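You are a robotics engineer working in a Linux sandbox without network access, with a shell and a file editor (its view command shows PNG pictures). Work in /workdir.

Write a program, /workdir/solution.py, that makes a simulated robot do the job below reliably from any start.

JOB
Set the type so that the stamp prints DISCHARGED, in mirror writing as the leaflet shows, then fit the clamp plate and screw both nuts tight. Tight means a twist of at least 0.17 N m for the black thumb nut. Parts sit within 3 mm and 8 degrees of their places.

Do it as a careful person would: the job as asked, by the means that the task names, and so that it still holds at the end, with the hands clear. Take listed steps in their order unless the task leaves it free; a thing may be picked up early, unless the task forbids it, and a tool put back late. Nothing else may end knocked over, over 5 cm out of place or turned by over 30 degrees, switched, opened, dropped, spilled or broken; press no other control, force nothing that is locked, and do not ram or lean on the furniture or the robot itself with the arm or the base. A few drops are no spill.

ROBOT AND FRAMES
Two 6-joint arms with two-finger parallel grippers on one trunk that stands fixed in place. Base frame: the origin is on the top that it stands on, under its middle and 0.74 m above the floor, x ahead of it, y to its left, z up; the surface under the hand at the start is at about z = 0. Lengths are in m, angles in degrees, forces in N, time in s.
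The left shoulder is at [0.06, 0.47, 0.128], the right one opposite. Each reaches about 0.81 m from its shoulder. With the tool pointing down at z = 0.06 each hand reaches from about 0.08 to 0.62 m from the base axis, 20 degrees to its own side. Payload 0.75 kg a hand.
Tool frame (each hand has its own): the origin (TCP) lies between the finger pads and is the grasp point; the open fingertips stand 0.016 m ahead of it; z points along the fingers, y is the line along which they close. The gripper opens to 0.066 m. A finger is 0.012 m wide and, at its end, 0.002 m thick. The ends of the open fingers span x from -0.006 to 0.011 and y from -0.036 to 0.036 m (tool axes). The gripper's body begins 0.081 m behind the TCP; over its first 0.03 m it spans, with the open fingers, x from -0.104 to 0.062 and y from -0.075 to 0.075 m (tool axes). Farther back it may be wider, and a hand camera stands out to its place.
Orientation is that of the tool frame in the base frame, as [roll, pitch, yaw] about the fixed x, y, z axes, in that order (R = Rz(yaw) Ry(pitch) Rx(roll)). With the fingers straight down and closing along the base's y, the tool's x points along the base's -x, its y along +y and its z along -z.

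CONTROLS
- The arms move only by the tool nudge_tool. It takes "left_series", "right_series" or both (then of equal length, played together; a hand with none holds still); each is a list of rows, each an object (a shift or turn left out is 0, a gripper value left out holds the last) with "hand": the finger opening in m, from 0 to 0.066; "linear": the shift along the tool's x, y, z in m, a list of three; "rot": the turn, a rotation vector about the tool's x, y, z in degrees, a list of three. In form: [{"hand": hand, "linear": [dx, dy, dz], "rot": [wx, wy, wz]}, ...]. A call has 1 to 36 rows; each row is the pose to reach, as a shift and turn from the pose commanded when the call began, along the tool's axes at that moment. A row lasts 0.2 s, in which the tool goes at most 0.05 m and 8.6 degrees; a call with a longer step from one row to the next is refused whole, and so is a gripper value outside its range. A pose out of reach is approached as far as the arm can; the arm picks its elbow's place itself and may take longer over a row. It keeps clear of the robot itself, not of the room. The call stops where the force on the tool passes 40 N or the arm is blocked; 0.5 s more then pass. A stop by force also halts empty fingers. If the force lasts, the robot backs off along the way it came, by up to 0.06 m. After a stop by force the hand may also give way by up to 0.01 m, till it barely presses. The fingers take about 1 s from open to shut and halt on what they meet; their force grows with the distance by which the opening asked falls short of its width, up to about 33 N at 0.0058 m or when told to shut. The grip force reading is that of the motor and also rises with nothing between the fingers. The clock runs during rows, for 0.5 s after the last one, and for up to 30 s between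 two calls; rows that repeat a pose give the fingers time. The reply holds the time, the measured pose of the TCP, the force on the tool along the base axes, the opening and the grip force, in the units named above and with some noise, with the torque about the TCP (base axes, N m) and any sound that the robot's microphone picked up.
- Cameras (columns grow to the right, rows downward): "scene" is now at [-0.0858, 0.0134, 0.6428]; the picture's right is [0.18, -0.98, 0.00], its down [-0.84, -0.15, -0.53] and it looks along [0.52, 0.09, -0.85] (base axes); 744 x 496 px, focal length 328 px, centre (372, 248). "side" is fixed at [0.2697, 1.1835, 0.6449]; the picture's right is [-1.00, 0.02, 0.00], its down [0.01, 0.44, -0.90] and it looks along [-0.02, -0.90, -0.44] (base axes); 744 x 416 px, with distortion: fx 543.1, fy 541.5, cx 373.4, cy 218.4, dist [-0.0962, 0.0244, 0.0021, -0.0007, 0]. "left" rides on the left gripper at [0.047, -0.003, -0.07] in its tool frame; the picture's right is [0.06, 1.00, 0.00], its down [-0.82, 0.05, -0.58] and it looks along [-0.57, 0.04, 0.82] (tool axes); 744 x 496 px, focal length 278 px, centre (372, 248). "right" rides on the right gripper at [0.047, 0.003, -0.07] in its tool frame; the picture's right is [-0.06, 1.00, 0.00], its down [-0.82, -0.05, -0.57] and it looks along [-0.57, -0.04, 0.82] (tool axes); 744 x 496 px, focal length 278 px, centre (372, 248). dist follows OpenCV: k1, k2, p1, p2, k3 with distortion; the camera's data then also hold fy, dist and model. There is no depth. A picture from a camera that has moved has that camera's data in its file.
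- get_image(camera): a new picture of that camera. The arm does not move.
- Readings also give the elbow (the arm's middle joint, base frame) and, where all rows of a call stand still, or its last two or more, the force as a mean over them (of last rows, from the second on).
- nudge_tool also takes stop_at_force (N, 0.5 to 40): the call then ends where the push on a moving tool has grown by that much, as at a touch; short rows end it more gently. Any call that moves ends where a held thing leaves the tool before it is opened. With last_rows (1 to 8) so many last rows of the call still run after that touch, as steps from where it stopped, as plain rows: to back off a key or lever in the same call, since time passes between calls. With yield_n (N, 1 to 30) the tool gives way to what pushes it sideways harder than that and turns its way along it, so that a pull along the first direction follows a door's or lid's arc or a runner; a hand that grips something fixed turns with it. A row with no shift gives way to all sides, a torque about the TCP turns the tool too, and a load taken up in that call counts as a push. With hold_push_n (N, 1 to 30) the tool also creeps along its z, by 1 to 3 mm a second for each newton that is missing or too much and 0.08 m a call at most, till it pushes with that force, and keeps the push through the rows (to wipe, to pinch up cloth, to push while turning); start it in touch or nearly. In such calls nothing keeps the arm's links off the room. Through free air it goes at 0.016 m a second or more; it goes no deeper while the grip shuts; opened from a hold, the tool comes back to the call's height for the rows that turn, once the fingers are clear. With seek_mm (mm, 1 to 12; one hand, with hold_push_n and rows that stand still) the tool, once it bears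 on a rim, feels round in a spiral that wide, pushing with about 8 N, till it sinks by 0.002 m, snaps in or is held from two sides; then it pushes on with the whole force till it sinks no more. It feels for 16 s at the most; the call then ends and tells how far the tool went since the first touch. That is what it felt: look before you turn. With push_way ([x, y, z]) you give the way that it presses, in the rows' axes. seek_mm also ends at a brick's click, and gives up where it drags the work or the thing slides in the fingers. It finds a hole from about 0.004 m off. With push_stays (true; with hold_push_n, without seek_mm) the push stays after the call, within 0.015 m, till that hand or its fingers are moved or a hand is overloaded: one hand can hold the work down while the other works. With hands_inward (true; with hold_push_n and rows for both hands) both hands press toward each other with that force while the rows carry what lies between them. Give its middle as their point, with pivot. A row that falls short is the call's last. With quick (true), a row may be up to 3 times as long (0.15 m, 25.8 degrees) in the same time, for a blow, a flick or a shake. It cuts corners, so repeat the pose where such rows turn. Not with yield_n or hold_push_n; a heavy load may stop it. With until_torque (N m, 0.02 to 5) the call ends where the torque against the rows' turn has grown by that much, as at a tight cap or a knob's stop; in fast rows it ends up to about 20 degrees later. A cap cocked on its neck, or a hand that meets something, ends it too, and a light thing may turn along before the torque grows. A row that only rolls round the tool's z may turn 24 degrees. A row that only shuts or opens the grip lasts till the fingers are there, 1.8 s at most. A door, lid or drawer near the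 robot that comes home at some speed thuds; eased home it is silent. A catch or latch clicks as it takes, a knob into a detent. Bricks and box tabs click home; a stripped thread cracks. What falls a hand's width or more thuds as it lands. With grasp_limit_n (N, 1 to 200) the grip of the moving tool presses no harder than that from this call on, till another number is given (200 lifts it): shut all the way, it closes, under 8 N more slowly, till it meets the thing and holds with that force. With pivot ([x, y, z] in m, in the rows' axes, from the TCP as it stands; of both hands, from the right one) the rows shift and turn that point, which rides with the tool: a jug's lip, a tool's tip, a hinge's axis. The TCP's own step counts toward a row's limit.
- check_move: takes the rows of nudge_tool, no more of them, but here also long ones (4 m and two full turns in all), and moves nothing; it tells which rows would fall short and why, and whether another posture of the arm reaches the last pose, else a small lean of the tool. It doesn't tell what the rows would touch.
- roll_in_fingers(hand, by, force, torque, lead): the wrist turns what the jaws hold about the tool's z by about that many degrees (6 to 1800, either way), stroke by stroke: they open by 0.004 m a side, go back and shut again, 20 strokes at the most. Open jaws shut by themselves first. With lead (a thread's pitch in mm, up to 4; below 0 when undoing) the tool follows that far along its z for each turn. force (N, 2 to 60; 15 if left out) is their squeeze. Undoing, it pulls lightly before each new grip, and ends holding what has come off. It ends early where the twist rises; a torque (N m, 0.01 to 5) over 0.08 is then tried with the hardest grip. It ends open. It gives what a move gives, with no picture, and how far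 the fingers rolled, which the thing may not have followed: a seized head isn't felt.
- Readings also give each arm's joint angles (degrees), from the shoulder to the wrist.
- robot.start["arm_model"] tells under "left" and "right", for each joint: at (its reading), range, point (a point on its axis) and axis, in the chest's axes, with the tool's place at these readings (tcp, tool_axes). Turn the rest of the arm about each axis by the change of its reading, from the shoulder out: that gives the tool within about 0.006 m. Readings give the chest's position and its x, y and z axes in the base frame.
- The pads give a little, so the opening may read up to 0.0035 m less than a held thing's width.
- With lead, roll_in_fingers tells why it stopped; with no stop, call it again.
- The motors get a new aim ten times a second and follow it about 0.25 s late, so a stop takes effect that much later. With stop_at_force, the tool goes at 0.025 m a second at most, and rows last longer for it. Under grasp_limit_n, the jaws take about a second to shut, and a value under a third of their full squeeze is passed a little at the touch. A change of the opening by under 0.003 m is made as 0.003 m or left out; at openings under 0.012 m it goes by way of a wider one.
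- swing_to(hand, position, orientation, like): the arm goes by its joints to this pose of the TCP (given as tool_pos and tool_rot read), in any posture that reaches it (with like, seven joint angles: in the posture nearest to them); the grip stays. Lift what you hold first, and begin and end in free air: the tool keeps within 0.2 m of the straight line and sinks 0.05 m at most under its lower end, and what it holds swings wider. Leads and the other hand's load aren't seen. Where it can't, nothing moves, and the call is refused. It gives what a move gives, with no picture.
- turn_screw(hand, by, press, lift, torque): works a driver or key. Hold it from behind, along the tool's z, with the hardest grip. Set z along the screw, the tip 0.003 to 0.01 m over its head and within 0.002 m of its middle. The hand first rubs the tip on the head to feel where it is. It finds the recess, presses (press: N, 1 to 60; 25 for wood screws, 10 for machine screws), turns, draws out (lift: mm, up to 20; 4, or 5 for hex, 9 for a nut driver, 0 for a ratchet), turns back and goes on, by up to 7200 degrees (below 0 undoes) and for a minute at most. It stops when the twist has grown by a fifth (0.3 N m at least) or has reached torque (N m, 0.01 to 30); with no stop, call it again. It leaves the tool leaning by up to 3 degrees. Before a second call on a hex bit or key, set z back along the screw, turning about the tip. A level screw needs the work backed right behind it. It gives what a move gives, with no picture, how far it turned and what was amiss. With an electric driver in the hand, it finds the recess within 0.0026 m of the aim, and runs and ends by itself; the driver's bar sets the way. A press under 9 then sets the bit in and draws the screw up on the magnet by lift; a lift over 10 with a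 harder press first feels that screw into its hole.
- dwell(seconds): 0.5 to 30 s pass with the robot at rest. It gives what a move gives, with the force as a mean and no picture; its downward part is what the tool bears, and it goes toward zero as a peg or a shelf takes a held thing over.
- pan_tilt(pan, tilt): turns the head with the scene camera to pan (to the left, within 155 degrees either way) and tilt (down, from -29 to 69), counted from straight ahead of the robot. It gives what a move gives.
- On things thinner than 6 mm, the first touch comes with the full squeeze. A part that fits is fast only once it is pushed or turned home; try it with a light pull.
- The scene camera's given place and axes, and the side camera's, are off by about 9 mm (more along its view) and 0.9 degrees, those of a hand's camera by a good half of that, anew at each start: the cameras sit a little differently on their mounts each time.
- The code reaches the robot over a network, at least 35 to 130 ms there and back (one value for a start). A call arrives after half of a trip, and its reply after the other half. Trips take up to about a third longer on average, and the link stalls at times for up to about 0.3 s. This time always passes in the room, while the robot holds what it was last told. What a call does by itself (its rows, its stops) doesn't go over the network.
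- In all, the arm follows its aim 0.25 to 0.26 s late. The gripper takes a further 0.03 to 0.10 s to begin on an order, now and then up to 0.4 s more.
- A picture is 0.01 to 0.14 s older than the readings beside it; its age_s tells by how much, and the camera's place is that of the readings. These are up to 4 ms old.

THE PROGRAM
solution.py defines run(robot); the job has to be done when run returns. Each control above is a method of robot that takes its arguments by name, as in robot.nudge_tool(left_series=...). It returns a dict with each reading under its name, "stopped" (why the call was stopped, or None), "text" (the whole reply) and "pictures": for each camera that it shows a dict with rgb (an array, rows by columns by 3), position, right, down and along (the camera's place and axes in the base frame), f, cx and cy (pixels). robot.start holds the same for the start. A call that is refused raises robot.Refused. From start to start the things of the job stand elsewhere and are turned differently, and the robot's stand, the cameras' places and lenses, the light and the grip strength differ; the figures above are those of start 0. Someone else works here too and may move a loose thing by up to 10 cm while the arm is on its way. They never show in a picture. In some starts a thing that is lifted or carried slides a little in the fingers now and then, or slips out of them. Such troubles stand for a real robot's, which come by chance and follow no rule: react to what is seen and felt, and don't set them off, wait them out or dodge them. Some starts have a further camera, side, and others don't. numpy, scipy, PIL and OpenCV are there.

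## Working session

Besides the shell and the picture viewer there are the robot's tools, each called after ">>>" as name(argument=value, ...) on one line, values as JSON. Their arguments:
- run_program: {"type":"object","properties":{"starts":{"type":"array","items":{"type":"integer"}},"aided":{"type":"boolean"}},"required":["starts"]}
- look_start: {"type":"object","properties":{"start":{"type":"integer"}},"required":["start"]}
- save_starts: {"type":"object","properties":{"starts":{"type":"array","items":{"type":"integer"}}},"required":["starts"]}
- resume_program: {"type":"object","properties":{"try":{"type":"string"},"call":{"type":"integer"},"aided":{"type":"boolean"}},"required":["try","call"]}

Start 0 reads:
t: 0.0
left_tool_pos: [0.3356, 0.1116, 0.2618]
left_tool_rot: [178.9, -0.9, 179.7]
left_wrist_force: [0.0, 0.0, 0.2]
left_moment: [0.0, 0.01, 0.0]
left_gripper_width: 0.066
left_gripper_force: 0.0
left_joint angles: [52.5, 22.0, 0.0, 53.0, 0.0, 106.5, 52.1]
left_elbow: [0.1622, 0.3371, 0.3839]
right_tool_pos: [0.3172, -0.155, 0.2633]
right_tool_rot: [-179.1, -0.8, -179.5]
right_wrist_force: [-0.2, 0.0, -0.4]
right_moment: [0.01, 0.0, 0.03]
right_gripper_width: 0.066
right_gripper_force: 0.1
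right_joint angles: [50.7, 10.9, 0.0, 69.2, 0.1, 101.2, 50.3]
right_elbow: [0.1329, -0.381, 0.411]
chest position: [-0.0001, -0.0001, 0.128]
chest axes: [[1.0, 0.0004, 0.0], [-0.0004, 1.0, 0.0], [0.0, 0.0, 1.0]]
head pan, tilt: [10.3, 58.2]
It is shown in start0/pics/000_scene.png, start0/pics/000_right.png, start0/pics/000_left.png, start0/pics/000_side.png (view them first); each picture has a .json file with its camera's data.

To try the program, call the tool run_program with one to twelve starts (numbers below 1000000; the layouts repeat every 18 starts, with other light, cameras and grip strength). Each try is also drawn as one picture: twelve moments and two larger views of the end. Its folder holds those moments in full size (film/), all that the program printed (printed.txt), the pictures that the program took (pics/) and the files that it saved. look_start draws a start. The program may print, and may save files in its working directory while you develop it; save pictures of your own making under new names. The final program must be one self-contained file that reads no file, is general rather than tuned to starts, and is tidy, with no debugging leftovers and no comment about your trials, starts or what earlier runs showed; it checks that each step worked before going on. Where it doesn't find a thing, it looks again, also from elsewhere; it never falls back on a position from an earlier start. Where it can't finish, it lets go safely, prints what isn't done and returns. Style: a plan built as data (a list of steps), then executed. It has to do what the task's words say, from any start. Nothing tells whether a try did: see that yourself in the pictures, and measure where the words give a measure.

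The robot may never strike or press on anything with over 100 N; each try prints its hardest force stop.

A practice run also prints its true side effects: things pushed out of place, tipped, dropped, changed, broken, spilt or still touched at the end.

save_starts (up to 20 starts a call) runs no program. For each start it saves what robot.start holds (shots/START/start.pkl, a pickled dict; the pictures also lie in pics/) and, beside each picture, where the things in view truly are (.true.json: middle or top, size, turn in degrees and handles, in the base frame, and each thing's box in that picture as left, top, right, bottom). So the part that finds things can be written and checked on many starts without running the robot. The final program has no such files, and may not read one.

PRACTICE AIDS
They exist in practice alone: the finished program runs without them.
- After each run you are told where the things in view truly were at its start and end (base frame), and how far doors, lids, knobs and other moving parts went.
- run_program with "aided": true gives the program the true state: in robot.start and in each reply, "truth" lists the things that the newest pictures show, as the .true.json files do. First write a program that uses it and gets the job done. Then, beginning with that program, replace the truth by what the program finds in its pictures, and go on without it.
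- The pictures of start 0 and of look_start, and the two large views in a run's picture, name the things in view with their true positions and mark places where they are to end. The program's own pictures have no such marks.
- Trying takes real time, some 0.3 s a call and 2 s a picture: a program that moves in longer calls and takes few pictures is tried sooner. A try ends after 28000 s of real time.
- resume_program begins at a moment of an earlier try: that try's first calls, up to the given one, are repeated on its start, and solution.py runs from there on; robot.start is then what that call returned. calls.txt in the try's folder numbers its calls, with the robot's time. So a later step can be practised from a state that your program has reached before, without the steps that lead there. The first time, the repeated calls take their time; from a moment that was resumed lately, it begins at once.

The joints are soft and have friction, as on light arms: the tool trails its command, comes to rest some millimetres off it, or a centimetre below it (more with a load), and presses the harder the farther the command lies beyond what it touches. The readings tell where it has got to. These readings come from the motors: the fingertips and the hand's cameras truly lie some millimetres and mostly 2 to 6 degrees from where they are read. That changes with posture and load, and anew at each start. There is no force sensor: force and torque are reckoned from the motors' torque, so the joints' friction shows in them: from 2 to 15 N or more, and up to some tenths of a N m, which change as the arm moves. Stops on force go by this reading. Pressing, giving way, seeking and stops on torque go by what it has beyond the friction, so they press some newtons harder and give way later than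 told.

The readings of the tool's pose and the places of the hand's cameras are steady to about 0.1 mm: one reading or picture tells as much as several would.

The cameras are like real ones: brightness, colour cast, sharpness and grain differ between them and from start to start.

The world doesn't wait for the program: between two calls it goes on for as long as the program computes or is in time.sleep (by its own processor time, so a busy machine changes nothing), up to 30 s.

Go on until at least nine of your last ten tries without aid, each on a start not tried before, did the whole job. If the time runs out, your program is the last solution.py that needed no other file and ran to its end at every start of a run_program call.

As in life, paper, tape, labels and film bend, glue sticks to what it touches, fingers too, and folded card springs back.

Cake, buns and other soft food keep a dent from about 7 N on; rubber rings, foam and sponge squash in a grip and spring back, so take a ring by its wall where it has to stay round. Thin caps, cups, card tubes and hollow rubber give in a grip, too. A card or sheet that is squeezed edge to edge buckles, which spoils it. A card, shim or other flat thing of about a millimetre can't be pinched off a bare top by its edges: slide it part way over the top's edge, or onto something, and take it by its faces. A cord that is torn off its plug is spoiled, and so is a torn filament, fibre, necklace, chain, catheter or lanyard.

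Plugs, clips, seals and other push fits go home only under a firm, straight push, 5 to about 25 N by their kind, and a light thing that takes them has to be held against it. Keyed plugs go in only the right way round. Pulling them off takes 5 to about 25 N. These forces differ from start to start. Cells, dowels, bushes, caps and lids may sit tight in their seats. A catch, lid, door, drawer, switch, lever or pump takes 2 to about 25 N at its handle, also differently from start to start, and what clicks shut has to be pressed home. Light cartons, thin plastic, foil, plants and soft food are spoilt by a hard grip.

```bash
cd /workdir; ls -laR . | head -50; cat start0/pics/*.json; nproc; free -g; python3 -V; python3 -c "import cv2, scipy, numpy; print(cv2.__version__, scipy.__version__, numpy.__version__)"; pip list 2>/dev/null
```

```text
.:
total 16
drwxr-xr-x  4 agent agent 4096 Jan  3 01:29 .
drwxr-xr-x 22 root  root  4096 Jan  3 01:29 ..
drwxr-xr-x  2 agent agent 4096 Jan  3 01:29 pics
drwxr-xr-x  3 agent agent 4096 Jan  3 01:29 start0

./pics:
total 8
drwxr-xr-x 2 agent agent 4096 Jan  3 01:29 .
drwxr-xr-x 4 agent agent 4096 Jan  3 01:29 ..

./start0:
total 12
drwxr-xr-x 3 agent agent 4096 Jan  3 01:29 .
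drwxr-xr-x 4 agent agent 4096 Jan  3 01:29 ..
drwxr-xr-x 2 agent agent 4096 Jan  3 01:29 pics

./start0/pics:
total 2000
drwxr-xr-x 2 agent agent   4096 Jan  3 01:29 .
drwxr-xr-x 3 agent agent   4096 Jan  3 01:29 ..
-rw-r--r-- 1 agent agent    197 Jan  1  1970 000_left.json
-rw-r--r-- 1 agent agent 483141 Jan  1  1970 000_left.png
-rw-r--r-- 1 agent agent    200 Jan  1  1970 000_right.json
-rw-r--r-- 1 agent agent 429209 Jan  1  1970 000_right.png
-rw-r--r-- 1 agent agent    199 Jan  1  1970 000_scene.json
-rw-r--r-- 1 agent agent 613077 Jan  1  1970 000_scene.png
-rw-r--r-- 1 agent agent    276 Jan  1  1970 000_side.json
-rw-r--r-- 1 agent agent 494343 Jan  1  1970 000_side.png
{"position": [0.2887, 0.1079, 0.3322], "right": [-0.0572, 0.9982, 0.021], "down": [0.8256, 0.0355, 0.5631], "along": [0.5614, 0.0495, -0.8261], "f": 277.8, "cx": 372.0, "cy": 248.0, "age_s": 0.042}{"position": [0.2717, -0.1516, 0.3327], "right": [0.049, 0.9987, -0.0166], "down": [0.8255, -0.0311, 0.5636], "along": [0.5623, -0.0414, -0.8259], "f": 277.8, "cx": 372.0, "cy": 248.0, "age_s": 0.045}{"position": [-0.0858, 0.0134, 0.6428], "right": [0.1793, -0.9838, 0.0], "down": [-0.8362, -0.1524, -0.5269], "along": [0.5183, 0.0945, -0.8499], "f": 327.5, "cx": 372.0, "cy": 248.0, "age_s": 0.029}{"position": [0.2697, 1.1835, 0.6449], "right": [-0.9998, 0.021, 0.0], "down": [0.0092, 0.4363, -0.8998], "along": [-0.0189, -0.8996, -0.4364], "f": 543.1, "cx": 373.4, "cy": 218.4, "fy": 541.5, "dist": [-0.0962, 0.0244, 0.0021, -0.0007, 0], "model": "radial", "age_s": 0.044}2
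               total        used        free      shared  buff/cache   available
Mem:               3           0           3           0           0           3
Swap:              0           0           0
Python 3.13.15
4.12.0 1.16.1 2.3.5
```

View /workdir/start0/pics/000_scene.png

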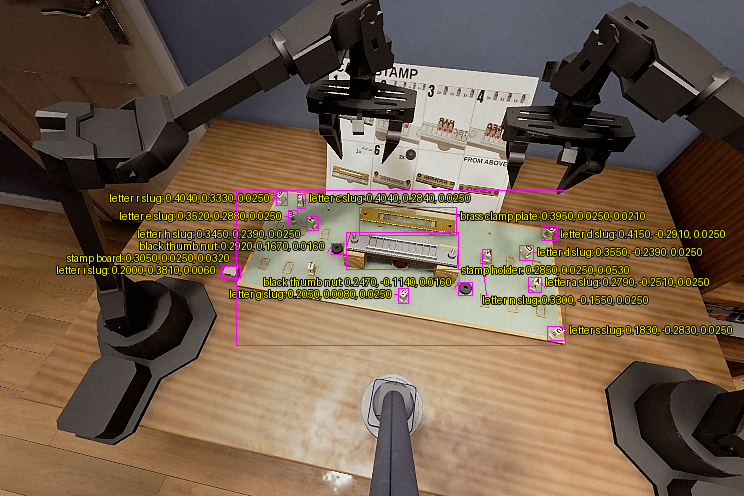

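View /workdir/start0/pics/000_right.png

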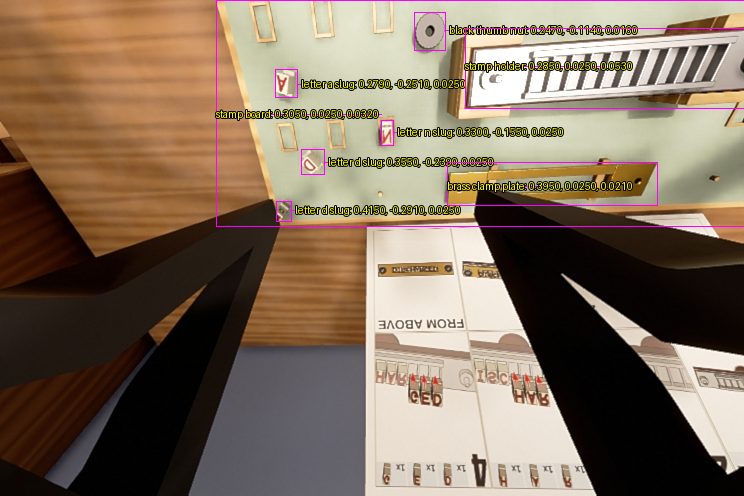

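View /workdir/start0/pics/000_left.png

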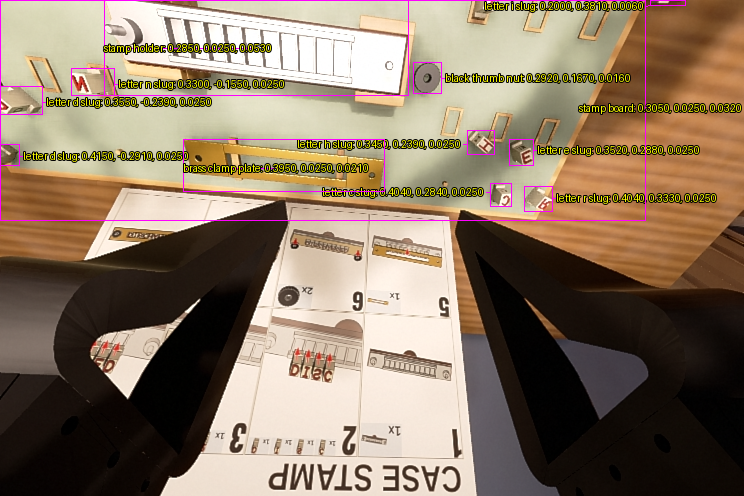

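View /workdir/start0/pics/000_side.png

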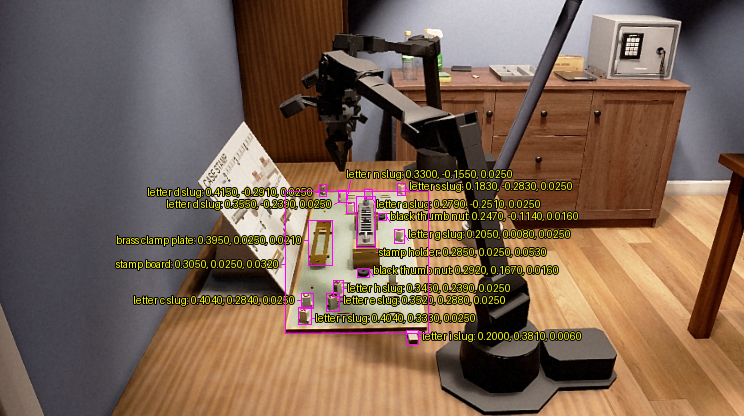

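>>> save_starts(starts=[0,1,2,3,4,5,6,7,8,9,10,11,12,13,14,15,16,17])

```text
shots/0: start.pkl, pics/000_scene.true.json, pics/000_right.true.json, pics/000_left.true.json, pics/000_side.true.json
shots/1: start.pkl, pics/000_scene.true.json, pics/000_right.true.json, pics/000_left.true.json, pics/000_side.true.json
shots/2: start.pkl, pics/000_scene.true.json, pics/000_right.true.json, pics/000_left.true.json, pics/000_side.true.json
shots/3: start.pkl, pics/000_scene.true.json, pics/000_right.true.json, pics/000_left.true.json, pics/000_side.true.json
shots/4: start.pkl, pics/000_scene.true.json, pics/000_right.true.json, pics/000_left.true.json, pics/000_side.true.json
shots/5: start.pkl, pics/000_scene.true.json, pics/000_right.true.json, pics/000_left.true.json, pics/000_side.true.json
shots/6: start.pkl, pics/000_scene.true.json, pics/000_right.true.json, pics/000_left.true.json, pics/000_side.true.json
shots/7: start.pkl, pics/000_scene.true.json, pics/000_right.true.json, pics/000_left.true.json, pics/000_side.true.json
shots/8: start.pkl, pics/000_scene.true.json, pics/000_right.true.json, pics/000_left.true.json, pics/000_side.true.json
shots/9: start.pkl, pics/000_scene.true.json, pics/000_right.true.json, pics/000_left.true.json, pics/000_side.true.json
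shots/10: start.pkl, pics/000_scene.true.json, pics/000_right.true.json, pics/000_left.true.json, pics/000_side.true.json
shots/11: start.pkl, pics/000_scene.true.json, pics/000_right.true.json, pics/000_left.true.json, pics/000_side.true.json
shots/12: start.pkl, pics/000_scene.true.json, pics/000_right.true.json, pics/000_left.true.json, pics/000_side.true.json
shots/13: start.pkl, pics/000_scene.true.json, pics/000_right.true.json, pics/000_left.true.json, pics/000_side.true.json
shots/14: start.pkl, pics/000_scene.true.json, pics/000_right.true.json, pics/000_left.true.json, pics/000_side.true.json
shots/15: start.pkl, pics/000_scene.true.json, pics/000_right.true.json, pics/000_left.true.json, pics/000_side.true.json
shots/16: start.pkl, pics/000_scene.true.json, pics/000_right.true.json, pics/000_left.true.json, pics/000_side.true.json
shots/17: start.pkl, pics/000_scene.true.json, pics/000_right.true.json, pics/000_left.true.json, pics/000_side.true.json
```

```bash
cd /workdir; ls shots/0 shots/0/pics; cat shots/0/pics/000_scene.true.json; echo; python3 -c "
import pickle
s=pickle.load(open('shots/0/start.pkl','rb'))
for k,v in s.items():
    if k=='pictures':
        for c,p in v.items(): print(c,{a:(b if a!='rgb' else b.shape) for a,b in p.items()})
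    else: print(k,repr(v))
"
```

```text
shots/0:
pics
start.pkl

shots/0/pics:
000_left.json
000_left.png
000_left.true.json
000_right.json
000_right.png
000_right.true.json
000_scene.json
000_scene.png
000_scene.true.json
000_side.json
000_side.png
000_side.true.json
{"time_s": 0.0, "things": [{"name": "letter d slug", "centre": [0.355, -0.239, 0.025], "size": [0.011, 0.022, 0.03], "yaw": 127.0, "tilt": 0, "foot_top_z": [0.01, 0.04], "box": [519, 245, 533, 260]}, {"name": "letter i slug", "centre": [0.2, 0.381, 0.006], "size": [0.011, 0.022, 0.03], "yaw": -85.0, "tilt": 90, "foot_top_z": [0.0, 0.011], "box": [222, 266, 240, 278]}, {"name": "letter s slug", "centre": [0.183, -0.283, 0.025], "size": [0.011, 0.022, 0.03], "yaw": -138.0, "tilt": 0, "foot_top_z": [0.01, 0.04], "box": [547, 326, 565, 340]}, {"name": "letter c slug", "centre": [0.404, 0.284, 0.025], "size": [0.011, 0.022, 0.03], "yaw": 98.0, "tilt": 0, "foot_top_z": [0.01, 0.04], "box": [297, 194, 305, 208]}, {"name": "letter h slug", "centre": [0.345, 0.239, 0.025], "size": [0.011, 0.022, 0.03], "yaw": 152.0, "tilt": 0, "foot_top_z": [0.01, 0.04], "box": [307, 216, 318, 230]}, {"name": "letter a slug", "centre": [0.279, -0.251, 0.025], "size": [0.011, 0.022, 0.03], "yaw": -109.0, "tilt": 0, "foot_top_z": [0.01, 0.04], "box": [528, 277, 541, 292]}, {"name": "letter r slug", "centre": [0.404, 0.333, 0.025], "size": [0.011, 0.022, 0.03], "yaw": -109.0, "tilt": 0, "foot_top_z": [0.01, 0.04], "box": [276, 191, 287, 205]}, {"name": "letter g slug", "centre": [0.205, 0.008, 0.025], "size": [0.011, 0.022, 0.03], "yaw": 62.0, "tilt": 0, "foot_top_z": [0.01, 0.04], "box": [398, 288, 408, 303]}, {"name": "letter e slug", "centre": [0.352, 0.288, 0.025], "size": [0.011, 0.022, 0.03], "yaw": -56.0, "tilt": 0, "foot_top_z":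 [0.01, 0.04], "box": [288, 210, 297, 225]}, {"name": "letter d slug", "centre": [0.415, -0.291, 0.025], "size": [0.011, 0.022, 0.03], "yaw": 41.0, "tilt": 0, "foot_top_z": [0.01, 0.04], "box": [541, 226, 556, 240]}, {"name": "brass clamp plate", "centre": [0.395, 0.025, 0.021], "size": [0.22, 0.038, 0.005], "yaw": -90.0, "tilt": 0, "foot_top_z": [0.018, 0.023], "box": [359, 207, 456, 235]}, {"name": "black thumb nut", "centre": [0.292, 0.167, 0.016], "size": [0.024, 0.024, 0.012], "yaw": -3.0, "tilt": 0, "foot_top_z": [0.01, 0.023], "box": [331, 243, 343, 254]}, {"name": "black thumb nut", "centre": [0.247, -0.114, 0.016], "size": [0.024, 0.024, 0.012], "yaw": -168.0, "tilt": 0, "foot_top_z": [0.01, 0.023], "box": [458, 282, 472, 295]}, {"name": "stamp holder", "centre": [0.285, 0.025, 0.053], "size": [0.224, 0.042, 0.083], "yaw": -90.0, "tilt": 0, "foot_top_z": [0.012, 0.095], "box": [346, 232, 458, 269]}, {"name": "letter n slug", "centre": [0.33, -0.155, 0.025], "size": [0.011, 0.022, 0.03], "yaw": -90.0, "tilt": 0, "foot_top_z": [0.01, 0.04], "box": [482, 249, 491, 263]}, {"name": "stamp board", "centre": [0.305, 0.025, 0.032], "size": [0.66, 0.27, 0.064], "yaw": -90.0, "tilt": 0, "foot_top_z": [0.0, 0.064], "box": [236, 190, 565, 345]}]}
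stopped None
text 't: 0.0\nleft_tool_pos: [0.3356, 0.1116, 0.2618]\nleft_tool_rot: [178.9, -0.9, 179.7]\nleft_wrist_force: [0.0, 0.0, 0.2]\nleft_moment: [0.0, 0.01, 0.0]\nleft_gripper_width: 0.066\nleft_gripper_force: 0.0\nleft_joint angles: [52.5, 22.0, 0.0, 53.0, 0.0, 106.5, 52.1]\nleft_elbow: [0.1622, 0.3371, 0.3839]\nright_tool_pos: [0.3172, -0.155, 0.2633]\nright_tool_rot: [-179.1, -0.8, -179.5]\nright_wrist_force: [-0.2, 0.0, -0.4]\nright_moment: [0.01, 0.0, 0.03]\nright_gripper_width: 0.066\nright_gripper_force: 0.1\nright_joint angles: [50.7, 10.9, 0.0, 69.2, 0.1, 101.2, 50.3]\nright_elbow: [0.1329, -0.381, 0.411]\nchest position: [-0.0001, -0.0001, 0.128]\nchest axes: [[1.0, 0.0004, 0.0], [-0.0004, 1.0, 0.0], [0.0, 0.0, 1.0]]\nhead pan, tilt: [10.3, 58.2]'
t 0.0
left_tool_pos [0.3356, 0.1116, 0.2618]
left_tool_rot [178.9, -0.9, 179.7]
left_wrist_force [0.0, 0.0, 0.2]
left_moment [0.0, 0.01, 0.0]
left_gripper_width 0.066
left_gripper_force 0.0
left_joint angles [52.5, 22.0, 0.0, 53.0, 0.0, 106.5, 52.1]
left_elbow [0.1622, 0.3371, 0.3839]
right_tool_pos [0.3172, -0.155, 0.2633]
right_tool_rot [-179.1, -0.8, -179.5]
right_wrist_force [-0.2, 0.0, -0.4]
right_moment [0.01, 0.0, 0.03]
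right_gripper_width 0.066
right_gripper_force 0.1
right_joint angles [50.7, 10.9, 0.0, 69.2, 0.1, 101.2, 50.3]
right_elbow [0.1329, -0.381, 0.411]
chest position [-0.0001, -0.0001, 0.128]
chest axes [[1.0, 0.0004, 0.0], [-0.0004, 1.0, 0.0], [0.0, 0.0, 1.0]]
head pan, tilt [10.3, 58.2]
scene {'position': array([-0.0858,  0.0134,  0.6428]), 'right': array([ 0.1793, -0.9838,  0.    ]), 'down': array([-0.8362, -0.1524, -0.5269]), 'along': array([ 0.5183,  0.0945, -0.8499]), 'f': 327.5, 'cx': 372.0, 'cy': 248.0, 'age_s': 0.029, 'rgb': (496, 744, 3)}
right {'position': array([ 0.2717, -0.1516,  0.3327]), 'right': array([ 0.049 ,  0.9987, -0.0166]), 'down': array([ 0.8255, -0.0311,  0.5636]), 'along': array([ 0.5623, -0.0414, -0.8259]), 'f': 277.8, 'cx': 372.0, 'cy': 248.0, 'age_s': 0.045, 'rgb': (496, 744, 3)}
left {'position': array([0.2887, 0.1079, 0.3322]), 'right': array([-0.0572,  0.9982,  0.021 ]), 'down': array([0.8256, 0.0355, 0.5631]), 'along': array([ 0.5614,  0.0495, -0.8261]), 'f': 277.8, 'cx': 372.0, 'cy': 248.0, 'age_s': 0.042, 'rgb': (496, 744, 3)}
side {'position': array([0.2697, 1.1835, 0.6449]), 'right': array([-0.9998,  0.021 ,  0.    ]), 'down': array([ 0.0092,  0.4363, -0.8998]), 'along': array([-0.0189, -0.8996, -0.4364]), 'f': 543.1, 'cx': 373.4, 'cy': 218.4, 'fy': 541.5, 'dist': array([-0.0962,  0.0244,  0.0021, -0.0007,  0.    ]), 'model': 'radial', 'age_s': 0.044, 'rgb': (416, 744, 3)}
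arm_model {'left': {'at': [52.45, 21.97, 0.0, 53.02, 0.04, 106.45, 52.13], 'range': [[-175.0, 175.0], [-104.0, 70.0], [0.0, 0.0], [2.0, 178.0], [-175.0, 175.0], [-105.0, 126.0], [-175.0, 175.0]], 'point': [[0.06, 0.47, -0.048], [0.06, 0.47, 0.0], [0.06, 0.47, 0.0], [0.1621, 0.3372, 0.256], [0.2798, 0.1841, 0.3078], [0.3386, 0.1075, 0.3337], [0.337, 0.1095, 0.229]], 'axis': [[0.0, 0.0, -1.0], [0.7929, 0.6094, 0.0], [0.0, 0.0, 0.0], [0.7929, 0.6094, 0.0], [-0.5886, 0.7658, -0.259], [0.793, 0.6093, -0.0006], [0.0158, -0.0196, 0.9997]], 'slides': [False, False, False, False, False, False, False], 'tcp': [0.3356, 0.1114, 0.134], 'tool_axes': [[-0.9999, 0.0049, 0.0151], [0.0052, 0.9998, 0.0195], [-0.015, 0.0196, -0.9997]]}, 'right': {'at': [50.73, 10.9, 0.0, 69.21, 0.08, 101.18, 50.26], 'range': [[-175.0, 175.0], [-104.0, 70.0], [0.0, 0.0], [2.0, 178.0], [-175.0, 175.0], [-105.0, 126.0], [-175.0, 175.0]], 'point': [[0.06, -0.47, -0.048], [0.06, -0.47, 0.0], [0.06, -0.47, 0.0], [0.1329, -0.3808, 0.2834], [0.2576, -0.2283, 0.3177], [0.32, -0.152, 0.3349], [0.3184, -0.1538, 0.2302]], 'axis': [[0.0, 0.0, 1.0], [-0.7741, 0.633, 0.0], [0.0, 0.0, 0.0], [-0.7741, 0.633, 0.0], [0.6236, 0.7626, 0.1718], [-0.7743, 0.6328, 0.0013], [-0.0153, -0.0166, -0.9997]], 'slides': [False, False, False, False, False, False, False], 'tcp': [0.317, -0.1554, 0.1352], 'tool_axes': [[-0.9999, -0.0075, 0.0146], [-0.0077, 0.9998, -0.0165], [-0.0145, -0.0166, -0.9998]]}}
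```

```bash
cd /workdir; cat > /tmp/l.py <<'E'
import json,glob,pickle
for s in range(18):
    th={}
    for c in ['scene','left','right','side']:
        try: d=json.load(open(f'shots/{s}/pics/000_{c}.true.json'))
        except: continue
        for t in d['things']:
            th[(t['name'],tuple(t['centre']))]=t
    st=pickle.load(open(f'shots/{s}/start.pkl','rb'))
    print('== start',s,list(st['pictures']),st['left_tool_pos'],st['right_tool_pos'],st['head pan, tilt'], st['pictures']['scene']['position'],st['pictures']['scene']['f'],st['pictures']['left']['f'],st['pictures']['right']['f'], st['arm_model']['left']['point'][1],st['arm_model']['right']['point'][1])
    for t in th.values():
        print('  ',t['name'].replace('letter ','').replace(' slug',''),t['centre'],t['yaw'],t['tilt'] or '', t['size'] if 'slug' not in t['name'] and 'nut' not in t['name'] else '')
E
python3 /tmp/l.py
```

```text
== start 0 ['scene', 'right', 'left', 'side'] [0.3356, 0.1116, 0.2618] [0.3172, -0.155, 0.2633] [10.3, 58.2] [-0.0858  0.0134  0.6428] 327.5 277.8 277.8 [0.06, 0.47, 0.0] [0.06, -0.47, 0.0]
   d [0.355, -0.239, 0.025] 127.0  
   i [0.2, 0.381, 0.006] -85.0 90 
   s [0.183, -0.283, 0.025] -138.0  
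   c [0.404, 0.284, 0.025] 98.0  
   h [0.345, 0.239, 0.025] 152.0  
   a [0.279, -0.251, 0.025] -109.0  
   r [0.404, 0.333, 0.025] -109.0  
   g [0.205, 0.008, 0.025] 62.0  
   e [0.352, 0.288, 0.025] -56.0  
   d [0.415, -0.291, 0.025] 41.0  
   brass clamp plate [0.395, 0.025, 0.021] -90.0  [0.22, 0.038, 0.005]
   black thumb nut [0.292, 0.167, 0.016] -3.0  
   black thumb nut [0.247, -0.114, 0.016] -168.0  
   stamp holder [0.285, 0.025, 0.053] -90.0  [0.224, 0.042, 0.083]
   n [0.33, -0.155, 0.025] -90.0  
   stamp board [0.305, 0.025, 0.032] -90.0  [0.66, 0.27, 0.064]
== start 1 ['scene', 'right', 'left', 'side'] [0.3345, 0.1148, 0.2623] [0.2882, -0.2052, 0.291] [11.7, 52.9] [-0.0798  0.0167  0.6501] 301.7 277.8 277.8 [0.06, 0.47, 0.0] [0.06, -0.47, 0.0]
   d [0.337, -0.27, 0.025] 136.0  
   i [0.209, 0.335, 0.01] -7.0 99 
   s [0.337, -0.323, 0.025] -105.0  
   c [0.141, 0.343, 0.006] -130.0 90 
   h [0.226, 0.122, 0.025] -45.0  
   a [0.423, -0.285, 0.006] 170.0 90 
   r [0.335, 0.229, 0.025] 125.0  
   g [0.187, -0.006, 0.025] 87.0  
   e [0.335, 0.303, 0.025] -85.0  
   d [0.354, -0.35, 0.025] 98.0  
   brass clamp plate [0.345, -0.025, 0.021] -90.0  [0.22, 0.038, 0.005]
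   black thumb nut [0.347, 0.118, 0.016] -168.0  
   black thumb nut [0.287, -0.12, 0.016] 48.0  
   stamp holder [0.235, -0.025, 0.053] -90.0  [0.224, 0.042, 0.083]
   n [0.28, -0.205, 0.025] -90.0  
   stamp leaflet [0.495, -0.025, 0.133] -90.0  [0.42, 0.193, 0.265]
== start 2 ['scene', 'right', 'left', 'side'] [0.3216, 0.1457, 0.2628] [0.3038, -0.1793, 0.2635] [-0.2, 60.1] [-8.700e-02 -4.000e-04  6.405e-01] 311.9 277.8 277.8 [0.06, 0.47, 0.0] [0.06, -0.47, 0.0]
   d [0.163, -0.24, 0.025] -175.0  
   i [0.278, 0.3, 0.025] 131.0  
   s [0.159, -0.297, 0.025] -159.0  
   c [0.28, 0.26, 0.025] -100.0  
   h [0.119, -0.023, 0.025] -126.0  
   a [0.257, -0.266, 0.025] 46.0  
   r [0.312, 0.342, 0.025] 176.0  
   g [0.132, -0.085, 0.025] 73.0  
   e [0.087, 0.297, 0.025] 57.0  
   d [0.088, -0.273, 0.025] -175.0  
   brass clamp plate [0.295, 0.025, 0.021] -90.0  [0.22, 0.038, 0.005]
   black thumb nut [0.116, 0.089, 0.016] -71.0  
   black thumb nut [0.261, -0.194, 0.016] -158.0  
   stamp leaflet [0.445, 0.025, 0.133] -90.0  [0.42, 0.193, 0.265]
   n [0.23, -0.155, 0.025] -90.0  
   stamp holder [0.185, 0.025, 0.053] -90.0  [0.224, 0.042, 0.083]
== start 3 ['scene', 'right', 'left', 'side'] [0.2831, 0.0561, 0.2627] [0.3133, -0.1627, 0.2632] [-4.3, 60.1] [-0.0873 -0.0054  0.6404] 305.1 277.8 277.8 [0.06, 0.47, 0.0] [0.06, -0.47, 0.0]
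   d [0.333, -0.331, 0.025] 39.0  
   i [0.332, 0.241, 0.025] -12.0  
   s [0.381, -0.321, 0.025] 125.0  
   c [0.344, 0.299, 0.025] 40.0  
   h [0.313, 0.119, 0.025] 76.0  
   a [0.364, -0.255, 0.025] -145.0  
   r [0.246, 0.265, 0.025] -70.0  
   g [0.29, -0.053, 0.025] -17.0  
   e [0.21, 0.294, 0.025] 50.0  
   d [0.317, -0.269, 0.025] -91.0  
   brass clamp plate [0.345, -0.025, 0.021] -90.0  [0.22, 0.038, 0.005]
   black thumb nut [0.169, 0.036, 0.016] 69.0  
   black thumb nut [0.321, -0.171, 0.016] 142.0  
   stamp holder [0.235, -0.025, 0.053] -90.0  [0.224, 0.042, 0.083]
   n [0.28, -0.205, 0.025] -90.0  
   stamp board [0.255, -0.025, 0.032] -90.0  [0.66, 0.27, 0.064]
== start 4 ['scene', 'right', 'left', 'side'] [0.3175, 0.1563, 0.2879] [0.2743, -0.088, 0.2901] [5.9, 58.3] [-0.0851  0.0078  0.6427] 354.2 277.8 277.8 [0.06, 0.47, 0.0] [0.06, -0.47, 0.0]
   d [0.432, -0.203, 0.025] -160.0  
   i [0.459, 0.329, 0.025] 18.0  
   s [0.436, -0.29, 0.01] -173.0 99 
   c [0.251, 0.403, 0.025] 135.0  
   h [0.449, 0.209, 0.025] 116.0  
   a [0.408, -0.148, 0.025] -80.0  
   r [0.524, 0.349, 0.006] -84.0 90 
   g [0.42, -0.074, 0.025] 52.0  
   e [0.337, 0.347, 0.025] 147.0  
   d [0.198, -0.288, 0.006] 96.0 90 
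   brass clamp plate [0.445, 0.075, 0.021] -90.0  [0.22, 0.038, 0.005]
   black thumb nut [0.39, -0.003, 0.016] -96.0  
   black thumb nut [0.337, -0.108, 0.016] -112.0  
   stamp holder [0.335, 0.075, 0.053] -90.0  [0.224, 0.042, 0.083]
   t [0.28, 0.255, 0.025] -90.0  
   n [0.38, -0.105, 0.025] -90.0  
== start 5 ['scene', 'right', 'left', 'side'] [0.2868, 0.0308, 0.2615] [0.3748, -0.3082, 0.2639] [2.4, 56.9] [-0.083   0.0033  0.6445] 334.2 277.8 277.8 [0.06, 0.47, 0.0] [0.06, -0.47, 0.0]
   d [0.147, -0.291, 0.025] 88.0  
   i [0.175, 0.247, 0.025] 101.0  
   s [0.33, -0.307, 0.025] 36.0  
   c [0.163, 0.289, 0.025] 134.0  
   h [0.145, 0.113, 0.025] 138.0  
   a [0.245, -0.383, 0.006] 135.0 90 
   r [0.102, 0.258, 0.025] 29.0  
   g [0.125, -0.046, 0.025] -43.0  
   e [0.305, 0.286, 0.025] -80.0  
   d [0.282, -0.308, 0.025] 109.0  
   brass clamp plate [0.295, -0.025, 0.021] -90.0  [0.22, 0.038, 0.005]
   black thumb nut [0.254, 0.186, 0.016] 16.0  
   black thumb nut [0.3, -0.215, 0.016] -90.0  
   stamp holder [0.185, -0.025, 0.053] -90.0  [0.224, 0.042, 0.083]
   stamp leaflet [0.445, -0.025, 0.133] -90.0  [0.42, 0.193, 0.265]
   stamp board [0.205, -0.025, 0.032] -90.0  [0.66, 0.27, 0.064]
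== start 6 ['scene', 'right', 'left', 'side'] [0.3404, 0.0949, 0.2621] [0.3126, -0.164, 0.2629] [2.0, 50.5] [-0.0754  0.0028  0.6537] 280.1 277.8 277.8 [0.06, 0.47, 0.0] [0.06, -0.47, 0.0]
   d [0.183, -0.284, 0.025] -7.0  
   i [0.251, 0.29, 0.025] 89.0  
   s [0.235, -0.261, 0.025] 116.0  
   c [0.358, 0.218, 0.025] -4.0  
   h [0.288, -0.024, 0.025] 149.0  
   a [0.37, -0.304, 0.025] -121.0  
   r [0.409, 0.277, 0.006] 146.0 90 
   g [0.181, -0.071, 0.025] 75.0  
   e [0.325, 0.294, 0.025] 62.0  
   d [0.387, -0.27, 0.025] -73.0  
   brass clamp plate [0.345, -0.025, 0.021] -90.0  [0.22, 0.038, 0.005]
   black thumb nut [0.173, 0.12, 0.016] -91.0  
   black thumb nut [0.286, -0.166, 0.016] 27.0  
   n [0.28, -0.205, 0.025] -90.0  
   stamp holder [0.235, -0.025, 0.053] -90.0  [0.224, 0.042, 0.083]
   stamp leaflet [0.495, -0.025, 0.133] -90.0  [0.42, 0.193, 0.265]
== start 7 ['scene', 'right', 'left', 'side'] [0.3305, 0.1244, 0.2624] [0.3118, -0.1659, 0.2629] [0.1, 64.8] [-9.370e-02  1.000e-04  6.347e-01] 327.3 277.8 277.8 [0.06, 0.47, 0.0] [0.06, -0.47, 0.0]
   d [0.152, -0.334, 0.006] 127.0 90 
   i [0.306, 0.326, 0.025] 24.0  
   s [0.288, -0.261, 0.025] -102.0  
   c [0.18, 0.286, 0.025] -158.0  
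   h [0.124, 0.026, 0.025] 77.0  
   a [0.094, -0.286, 0.025] -128.0  
   r [0.265, 0.294, 0.025] -56.0  
   g [0.115, -0.06, 0.025] -100.0  
   e [0.227, 0.345, 0.025] -167.0  
   d [0.093, -0.24, 0.025] -109.0  
   brass clamp plate [0.295, 0.025, 0.021] -90.0  [0.22, 0.038, 0.005]
   black thumb nut [0.176, 0.214, 0.016] -161.0  
   black thumb nut [0.139, -0.121, 0.016] 179.0  
   stamp leaflet [0.445, 0.025, 0.133] -90.0  [0.42, 0.193, 0.265]
   n [0.23, -0.155, 0.025] -90.0  
   stamp holder [0.185, 0.025, 0.053] -90.0  [0.224, 0.042, 0.083]
== start 8 ['scene', 'right', 'left', 'side'] [0.3239, 0.1416, 0.2629] [0.2612, -0.1222, 0.2972] [10.5, 63.4] [-0.0917  0.0126  0.6342] 289.1 277.8 277.8 [0.06, 0.47, 0.0] [0.06, -0.47, 0.0]
   d [0.406, -0.253, 0.01] 163.0 99 
   i [0.244, 0.325, 0.006] -59.0 90 
   s [0.322, -0.278, 0.025] -165.0  
   c [0.177, 0.296, 0.016] -104.0 90 
   h [0.261, 0.125, 0.025] -104.0  
   a [0.353, -0.293, 0.025] 24.0  
   r [0.34, 0.229, 0.025] 34.0  
   g [0.336, -0.16, 0.025] -124.0  
   e [0.249, 0.201, 0.025] -34.0  
   d [0.229, -0.272, 0.025] -91.0  
   brass clamp plate [0.345, -0.025, 0.021] -90.0  [0.22, 0.038, 0.005]
   black thumb nut [0.159, 0.09, 0.016] -117.0  
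   black thumb nut [0.297, -0.023, 0.016] -153.0  
   stamp holder [0.235, -0.025, 0.053] -90.0  [0.224, 0.042, 0.083]
   t [0.18, 0.155, 0.025] -90.0  
   n [0.28, -0.205, 0.025] -90.0  
== start 9 ['scene', 'right', 'left', 'side'] [0.3116, 0.1683, 0.2905] [0.2668, -0.1079, 0.2902] [8.0, 53.1] [-0.0791  0.0113  0.6498] 308.0 277.8 277.8 [0.06, 0.47, 0.0] [0.06, -0.47, 0.0]
   d [0.274, -0.197, 0.025] -101.0  
   i [0.107, 0.289, 0.025] 129.0  
   s [0.188, -0.242, 0.025] -45.0  
   c [0.308, 0.354, 0.025] 2.0  
   h [0.255, 0.111, 0.025] -170.0  
   a [0.166, -0.199, 0.025] 60.0  
   r [0.284, 0.306, 0.025] 19.0  
   g [0.141, -0.06, 0.025] -172.0  
   e [0.19, 0.273, 0.025] 47.0  
   d [0.274, -0.237, 0.025] 0.0  
   brass clamp plate [0.295, 0.025, 0.021] -90.0  [0.22, 0.038, 0.005]
   black thumb nut [0.232, 0.242, 0.016] 161.0  
   black thumb nut [0.312, -0.119, 0.016] -24.0  
   n [0.23, -0.155, 0.025] -90.0  
   stamp holder [0.185, 0.025, 0.053] -90.0  [0.224, 0.042, 0.083]
   stamp leaflet [0.445, 0.025, 0.133] -90.0  [0.42, 0.193, 0.265]
== start 10 ['scene', 'right', 'left', 'side'] [0.3412, 0.0907, 0.262] [0.3176, -0.1537, 0.2632] [2.4, 62.7] [-0.0907  0.003   0.6371] 379.6 277.8 277.8 [0.06, 0.47, 0.0] [0.06, -0.47, 0.0]
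   d [0.313, -0.232, 0.025] -56.0  
   i [0.268, 0.249, 0.025] 0.0  
   s [0.248, -0.291, 0.025] 111.0  
   c [0.185, 0.284, 0.025] -58.0  
   h [0.123, 0.058, 0.025] -78.0  
   a [0.32, -0.339, 0.006] -128.0 90 
   r [0.165, 0.247, 0.025] -116.0  
   g [0.135, -0.087, 0.025] 26.0  
   e [0.298, 0.333, 0.025] 9.0  
   d [0.336, -0.272, 0.025] -4.0  
   brass clamp plate [0.295, 0.025, 0.021] -90.0  [0.22, 0.038, 0.005]
   black thumb nut [0.238, 0.087, 0.016] -167.0  
   black thumb nut [0.274, -0.138, 0.016] -124.0  
   stamp leaflet [0.447, 0.009, 0.133] -90.0  [0.42, 0.193, 0.265]
   n [0.23, -0.155, 0.025] -90.0  
   stamp holder [0.185, 0.025, 0.053] -90.0  [0.224, 0.042, 0.083]
== start 11 ['scene', 'right', 'left', 'side'] [0.3964, 0.468, 0.2988] [0.3103, -0.281, 0.306] [-12.3, 63.6] [-0.0935 -0.0146  0.636 ] 287.2 277.8 277.8 [0.06, 0.47, 0.0] [0.06, -0.47, 0.0]
   d [0.281, -0.38, 0.006] -107.0 90 
   i [0.278, 0.262, 0.025] -151.0  
   s [0.162, -0.269, 0.025] 59.0  
   c [0.183, 0.221, 0.025] -153.0  
   h [0.168, 0.153, 0.025] -112.0  
   a [0.285, -0.297, 0.025] 107.0  
   r [0.123, 0.295, 0.025] -54.0  
   g [0.139, -0.138, 0.025] 169.0  
   e [0.174, 0.322, 0.006] 142.0 90 
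   d [0.189, -0.341, 0.025] -167.0  
   brass clamp plate [0.295, -0.025, 0.021] -90.0  [0.22, 0.038, 0.005]
   black thumb nut [0.26, 0.186, 0.016] 115.0  
   black thumb nut [0.11, -0.094, 0.016] 174.0  
   n [0.23, -0.205, 0.025] -90.0  
   stamp leaflet [0.445, -0.025, 0.133] -90.0  [0.42, 0.193, 0.265]
   stamp holder [0.185, -0.025, 0.053] -90.0  [0.224, 0.042, 0.083]
== start 12 ['scene', 'right', 'left', 'side'] [0.3247, 0.1395, 0.2631] [0.3207, -0.1462, 0.263] [-0.5, 60.1] [-8.720e-02 -6.000e-04  6.403e-01] 338.8 277.8 277.8 [0.06, 0.47, 0.0] [0.06, -0.47, 0.0]
   d [0.367, -0.319, 0.025] 131.0  
   i [0.288, 0.295, 0.025] 135.0  
   s [0.202, -0.298, 0.025] 82.0  
   c [0.2, 0.293, 0.025] -111.0  
   h [0.284, -0.009, 0.025] -90.0  
   a [0.262, -0.4, 0.006] -135.0 90 
   r [0.162, 0.287, 0.025] -141.0  
   g [0.234, -0.18, 0.025] 70.0  
   e [0.357, 0.263, 0.025] -76.0  
   d [0.345, -0.351, 0.025] 93.0  
   brass clamp plate [0.345, -0.025, 0.021] -90.0  [0.22, 0.038, 0.005]
   black thumb nut [0.338, 0.193, 0.016] -15.0  
   black thumb nut [0.3, 0.099, 0.016] -82.0  
   n [0.28, -0.205, 0.025] -90.0  
   stamp holder [0.235, -0.025, 0.053] -90.0  [0.224, 0.042, 0.083]
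   stamp leaflet [0.495, -0.025, 0.133] -90.0  [0.42, 0.193, 0.265]
== start 13 ['scene', 'right', 'left', 'side'] [0.3236, 0.1423, 0.2624] [0.3418, -0.0824, 0.2615] [1.0, 63.7] [-0.0921  0.0012  0.6359] 373.7 277.8 277.8 [0.06, 0.47, 0.0] [0.06, -0.47, 0.0]
   d [0.301, -0.207, 0.025] -147.0  
   i [0.23, 0.344, 0.025] -74.0  
   s [0.264, -0.331, 0.006] 131.0 90 
   c [0.273, 0.333, 0.025] 29.0  
   h [0.258, 0.223, 0.025] -70.0  
   a [0.326, -0.242, 0.025] -106.0  
   r [0.367, 0.324, 0.006] -150.0 90 
   g [0.11, -0.177, 0.025] 170.0  
   e [0.127, 0.351, 0.025] -178.0  
   d [0.156, -0.295, 0.025] 96.0  
   brass clamp plate [0.295, 0.025, 0.021] -90.0  [0.22, 0.038, 0.005]
   black thumb nut [0.111, 0.031, 0.016] 101.0  
   black thumb nut [0.247, -0.051, 0.016] 21.0  
   stamp leaflet [0.445, 0.025, 0.133] -90.0  [0.42, 0.193, 0.265]
   stamp holder [0.185, 0.025, 0.053] -90.0  [0.224, 0.042, 0.083]
   n [0.23, -0.155, 0.025] -90.0  
== start 14 ['scene', 'right', 'left', 'side'] [0.2842, 0.0469, 0.2615] [0.3389, -0.2442, 0.2639] [-10.6, 56.3] [-0.0835 -0.0144  0.6454] 285.7 277.8 277.8 [0.06, 0.47, 0.0] [0.06, -0.47, 0.0]
   d [0.36, -0.31, 0.025] 77.0  
   i [0.238, 0.233, 0.025] -2.0  
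   s [0.336, -0.384, 0.006] 155.0 90 
   c [0.181, 0.242, 0.025] 40.0  
   h [0.296, -0.074, 0.025] 75.0  
   a [0.272, -0.294, 0.025] 83.0  
   r [0.337, 0.286, 0.025] -102.0  
   g [0.19, -0.18, 0.025] -179.0  
   e [0.24, 0.301, 0.025] 26.0  
   d [0.308, -0.318, 0.025] -128.0  
   brass clamp plate [0.345, -0.025, 0.021] -90.0  [0.22, 0.038, 0.005]
   black thumb nut [0.287, 0.083, 0.016] 149.0  
   black thumb nut [0.357, -0.176, 0.016] -73.0  
   stamp holder [0.235, -0.025, 0.053] -90.0  [0.224, 0.042, 0.083]
   n [0.28, -0.205, 0.025] -90.0  
   stamp board [0.255, -0.025, 0.032] -90.0  [0.66, 0.27, 0.064]
== start 15 ['scene', 'right', 'left', 'side'] [0.3392, 0.1004, 0.2624] [0.2952, -0.1948, 0.2855] [-14.2, 53.5] [-0.0811 -0.02    0.6493] 280.0 277.8 277.8 [0.06, 0.47, 0.0] [0.06, -0.47, 0.0]
   d [0.207, -0.31, 0.025] -92.0  
   i [0.194, 0.234, 0.025] 81.0  
   s [0.222, -0.265, 0.025] -81.0  
   c [0.285, 0.237, 0.025] -105.0  
   h [0.193, 0.112, 0.025] 129.0  
   a [0.21, -0.344, 0.025] 56.0  
   r [0.348, 0.271, 0.025] -138.0  
   g [0.175, -0.077, 0.025] 10.0  
   e [0.215, 0.332, 0.006] 68.0 90 
   d [0.349, -0.32, 0.025] 81.0  
   brass clamp plate [0.345, -0.025, 0.021] -90.0  [0.22, 0.038, 0.005]
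   black thumb nut [0.165, 0.072, 0.016] 163.0  
   black thumb nut [0.18, -0.183, 0.016] -131.0  
   stamp holder [0.235, -0.025, 0.053] -90.0  [0.224, 0.042, 0.083]
   n [0.28, -0.205, 0.025] -90.0  
   stamp leaflet [0.495, -0.025, 0.133] -90.0  [0.42, 0.193, 0.265]
== start 16 ['scene', 'right', 'left', 'side'] [0.3251, 0.1394, 0.2632] [0.3249, -0.1373, 0.2627] [6.7, 61.1] [-0.089   0.0083  0.639 ] 373.5 277.8 277.8 [0.06, 0.47, 0.0] [0.06, -0.47, 0.0]
   d [0.323, -0.202, 0.025] 52.0  
   i [0.149, 0.354, 0.025] 133.0  
   s [0.264, -0.276, 0.025] -159.0  
   c [0.261, 0.38, 0.006] -59.0 90 
   h [0.194, 0.211, 0.025] 149.0  
   a [0.205, -0.275, 0.025] -135.0  
   r [0.135, 0.291, 0.025] 39.0  
   g [0.219, 0.166, 0.025] -76.0  
   e [0.089, 0.317, 0.025] -61.0  
   d [0.109, -0.25, 0.025] -3.0  
   brass clamp plate [0.295, 0.025, 0.021] -90.0  [0.22, 0.038, 0.005]
   black thumb nut [0.126, 0.141, 0.016] -118.0  
   black thumb nut [0.179, -0.121, 0.016] 101.0  
   stamp leaflet [0.445, 0.025, 0.133] -90.0  [0.42, 0.193, 0.265]
   n [0.23, -0.155, 0.025] -90.0  
   stamp holder [0.185, 0.025, 0.053] -90.0  [0.224, 0.042, 0.083]
== start 17 ['scene', 'right', 'left', 'side'] [0.2832, 0.0546, 0.2622] [0.3022, -0.1825, 0.2637] [0.9, 60.1] [-0.087   0.0011  0.6404] 297.2 277.8 277.8 [0.06, 0.47, 0.0] [0.06, -0.47, 0.0]
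   d [0.228, -0.27, 0.025] -76.0  
   i [0.139, 0.255, 0.025] -34.0  
   s [0.362, -0.301, 0.025] -92.0  
   c [0.231, 0.255, 0.025] 155.0  
   h [0.293, 0.012, 0.025] -148.0  
   a [0.389, -0.272, 0.025] 122.0  
   r [0.333, 0.297, 0.025] 40.0  
   g [0.291, -0.134, 0.025] 11.0  
   e [0.235, 0.327, 0.006] 81.0 90 
   d [0.213, -0.311, 0.025] 134.0  
   brass clamp plate [0.345, -0.025, 0.021] -90.0  [0.22, 0.038, 0.005]
   black thumb nut [0.253, 0.123, 0.016] 113.0  
   black thumb nut [0.34, -0.244, 0.016] -112.0  
   stamp holder [0.235, -0.025, 0.053] -90.0  [0.224, 0.042, 0.083]
   n [0.28, -0.205, 0.025] -90.0  
   stamp board [0.255, -0.025, 0.032] -90.0  [0.66, 0.27, 0.064]
```

```bash
cd /workdir; mkdir -p v; cat > /tmp/v.py <<'E'
import pickle,cv2,sys,numpy as np
st=pickle.load(open('shots/0/start.pkl','rb'))
im=st['pictures']['scene']['rgb'][40:360,200:600]
cv2.imwrite('v/a.png',cv2.resize(im[...,::-1],None,fx=4,fy=4,interpolation=cv2.INTER_CUBIC))
im=st['pictures']['left']['rgb']
cv2.imwrite('v/b.png',cv2.resize(im[::-1,::-1,::-1],None,fx=2,fy=2,interpolation=cv2.INTER_CUBIC))
im=st['pictures']['right']['rgb']
cv2.imwrite('v/c.png',cv2.resize(im[::-1,::-1,::-1],None,fx=2,fy=2,interpolation=cv2.INTER_CUBIC))
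E
python3 /tmp/v.py
```

```text
(no output)
```

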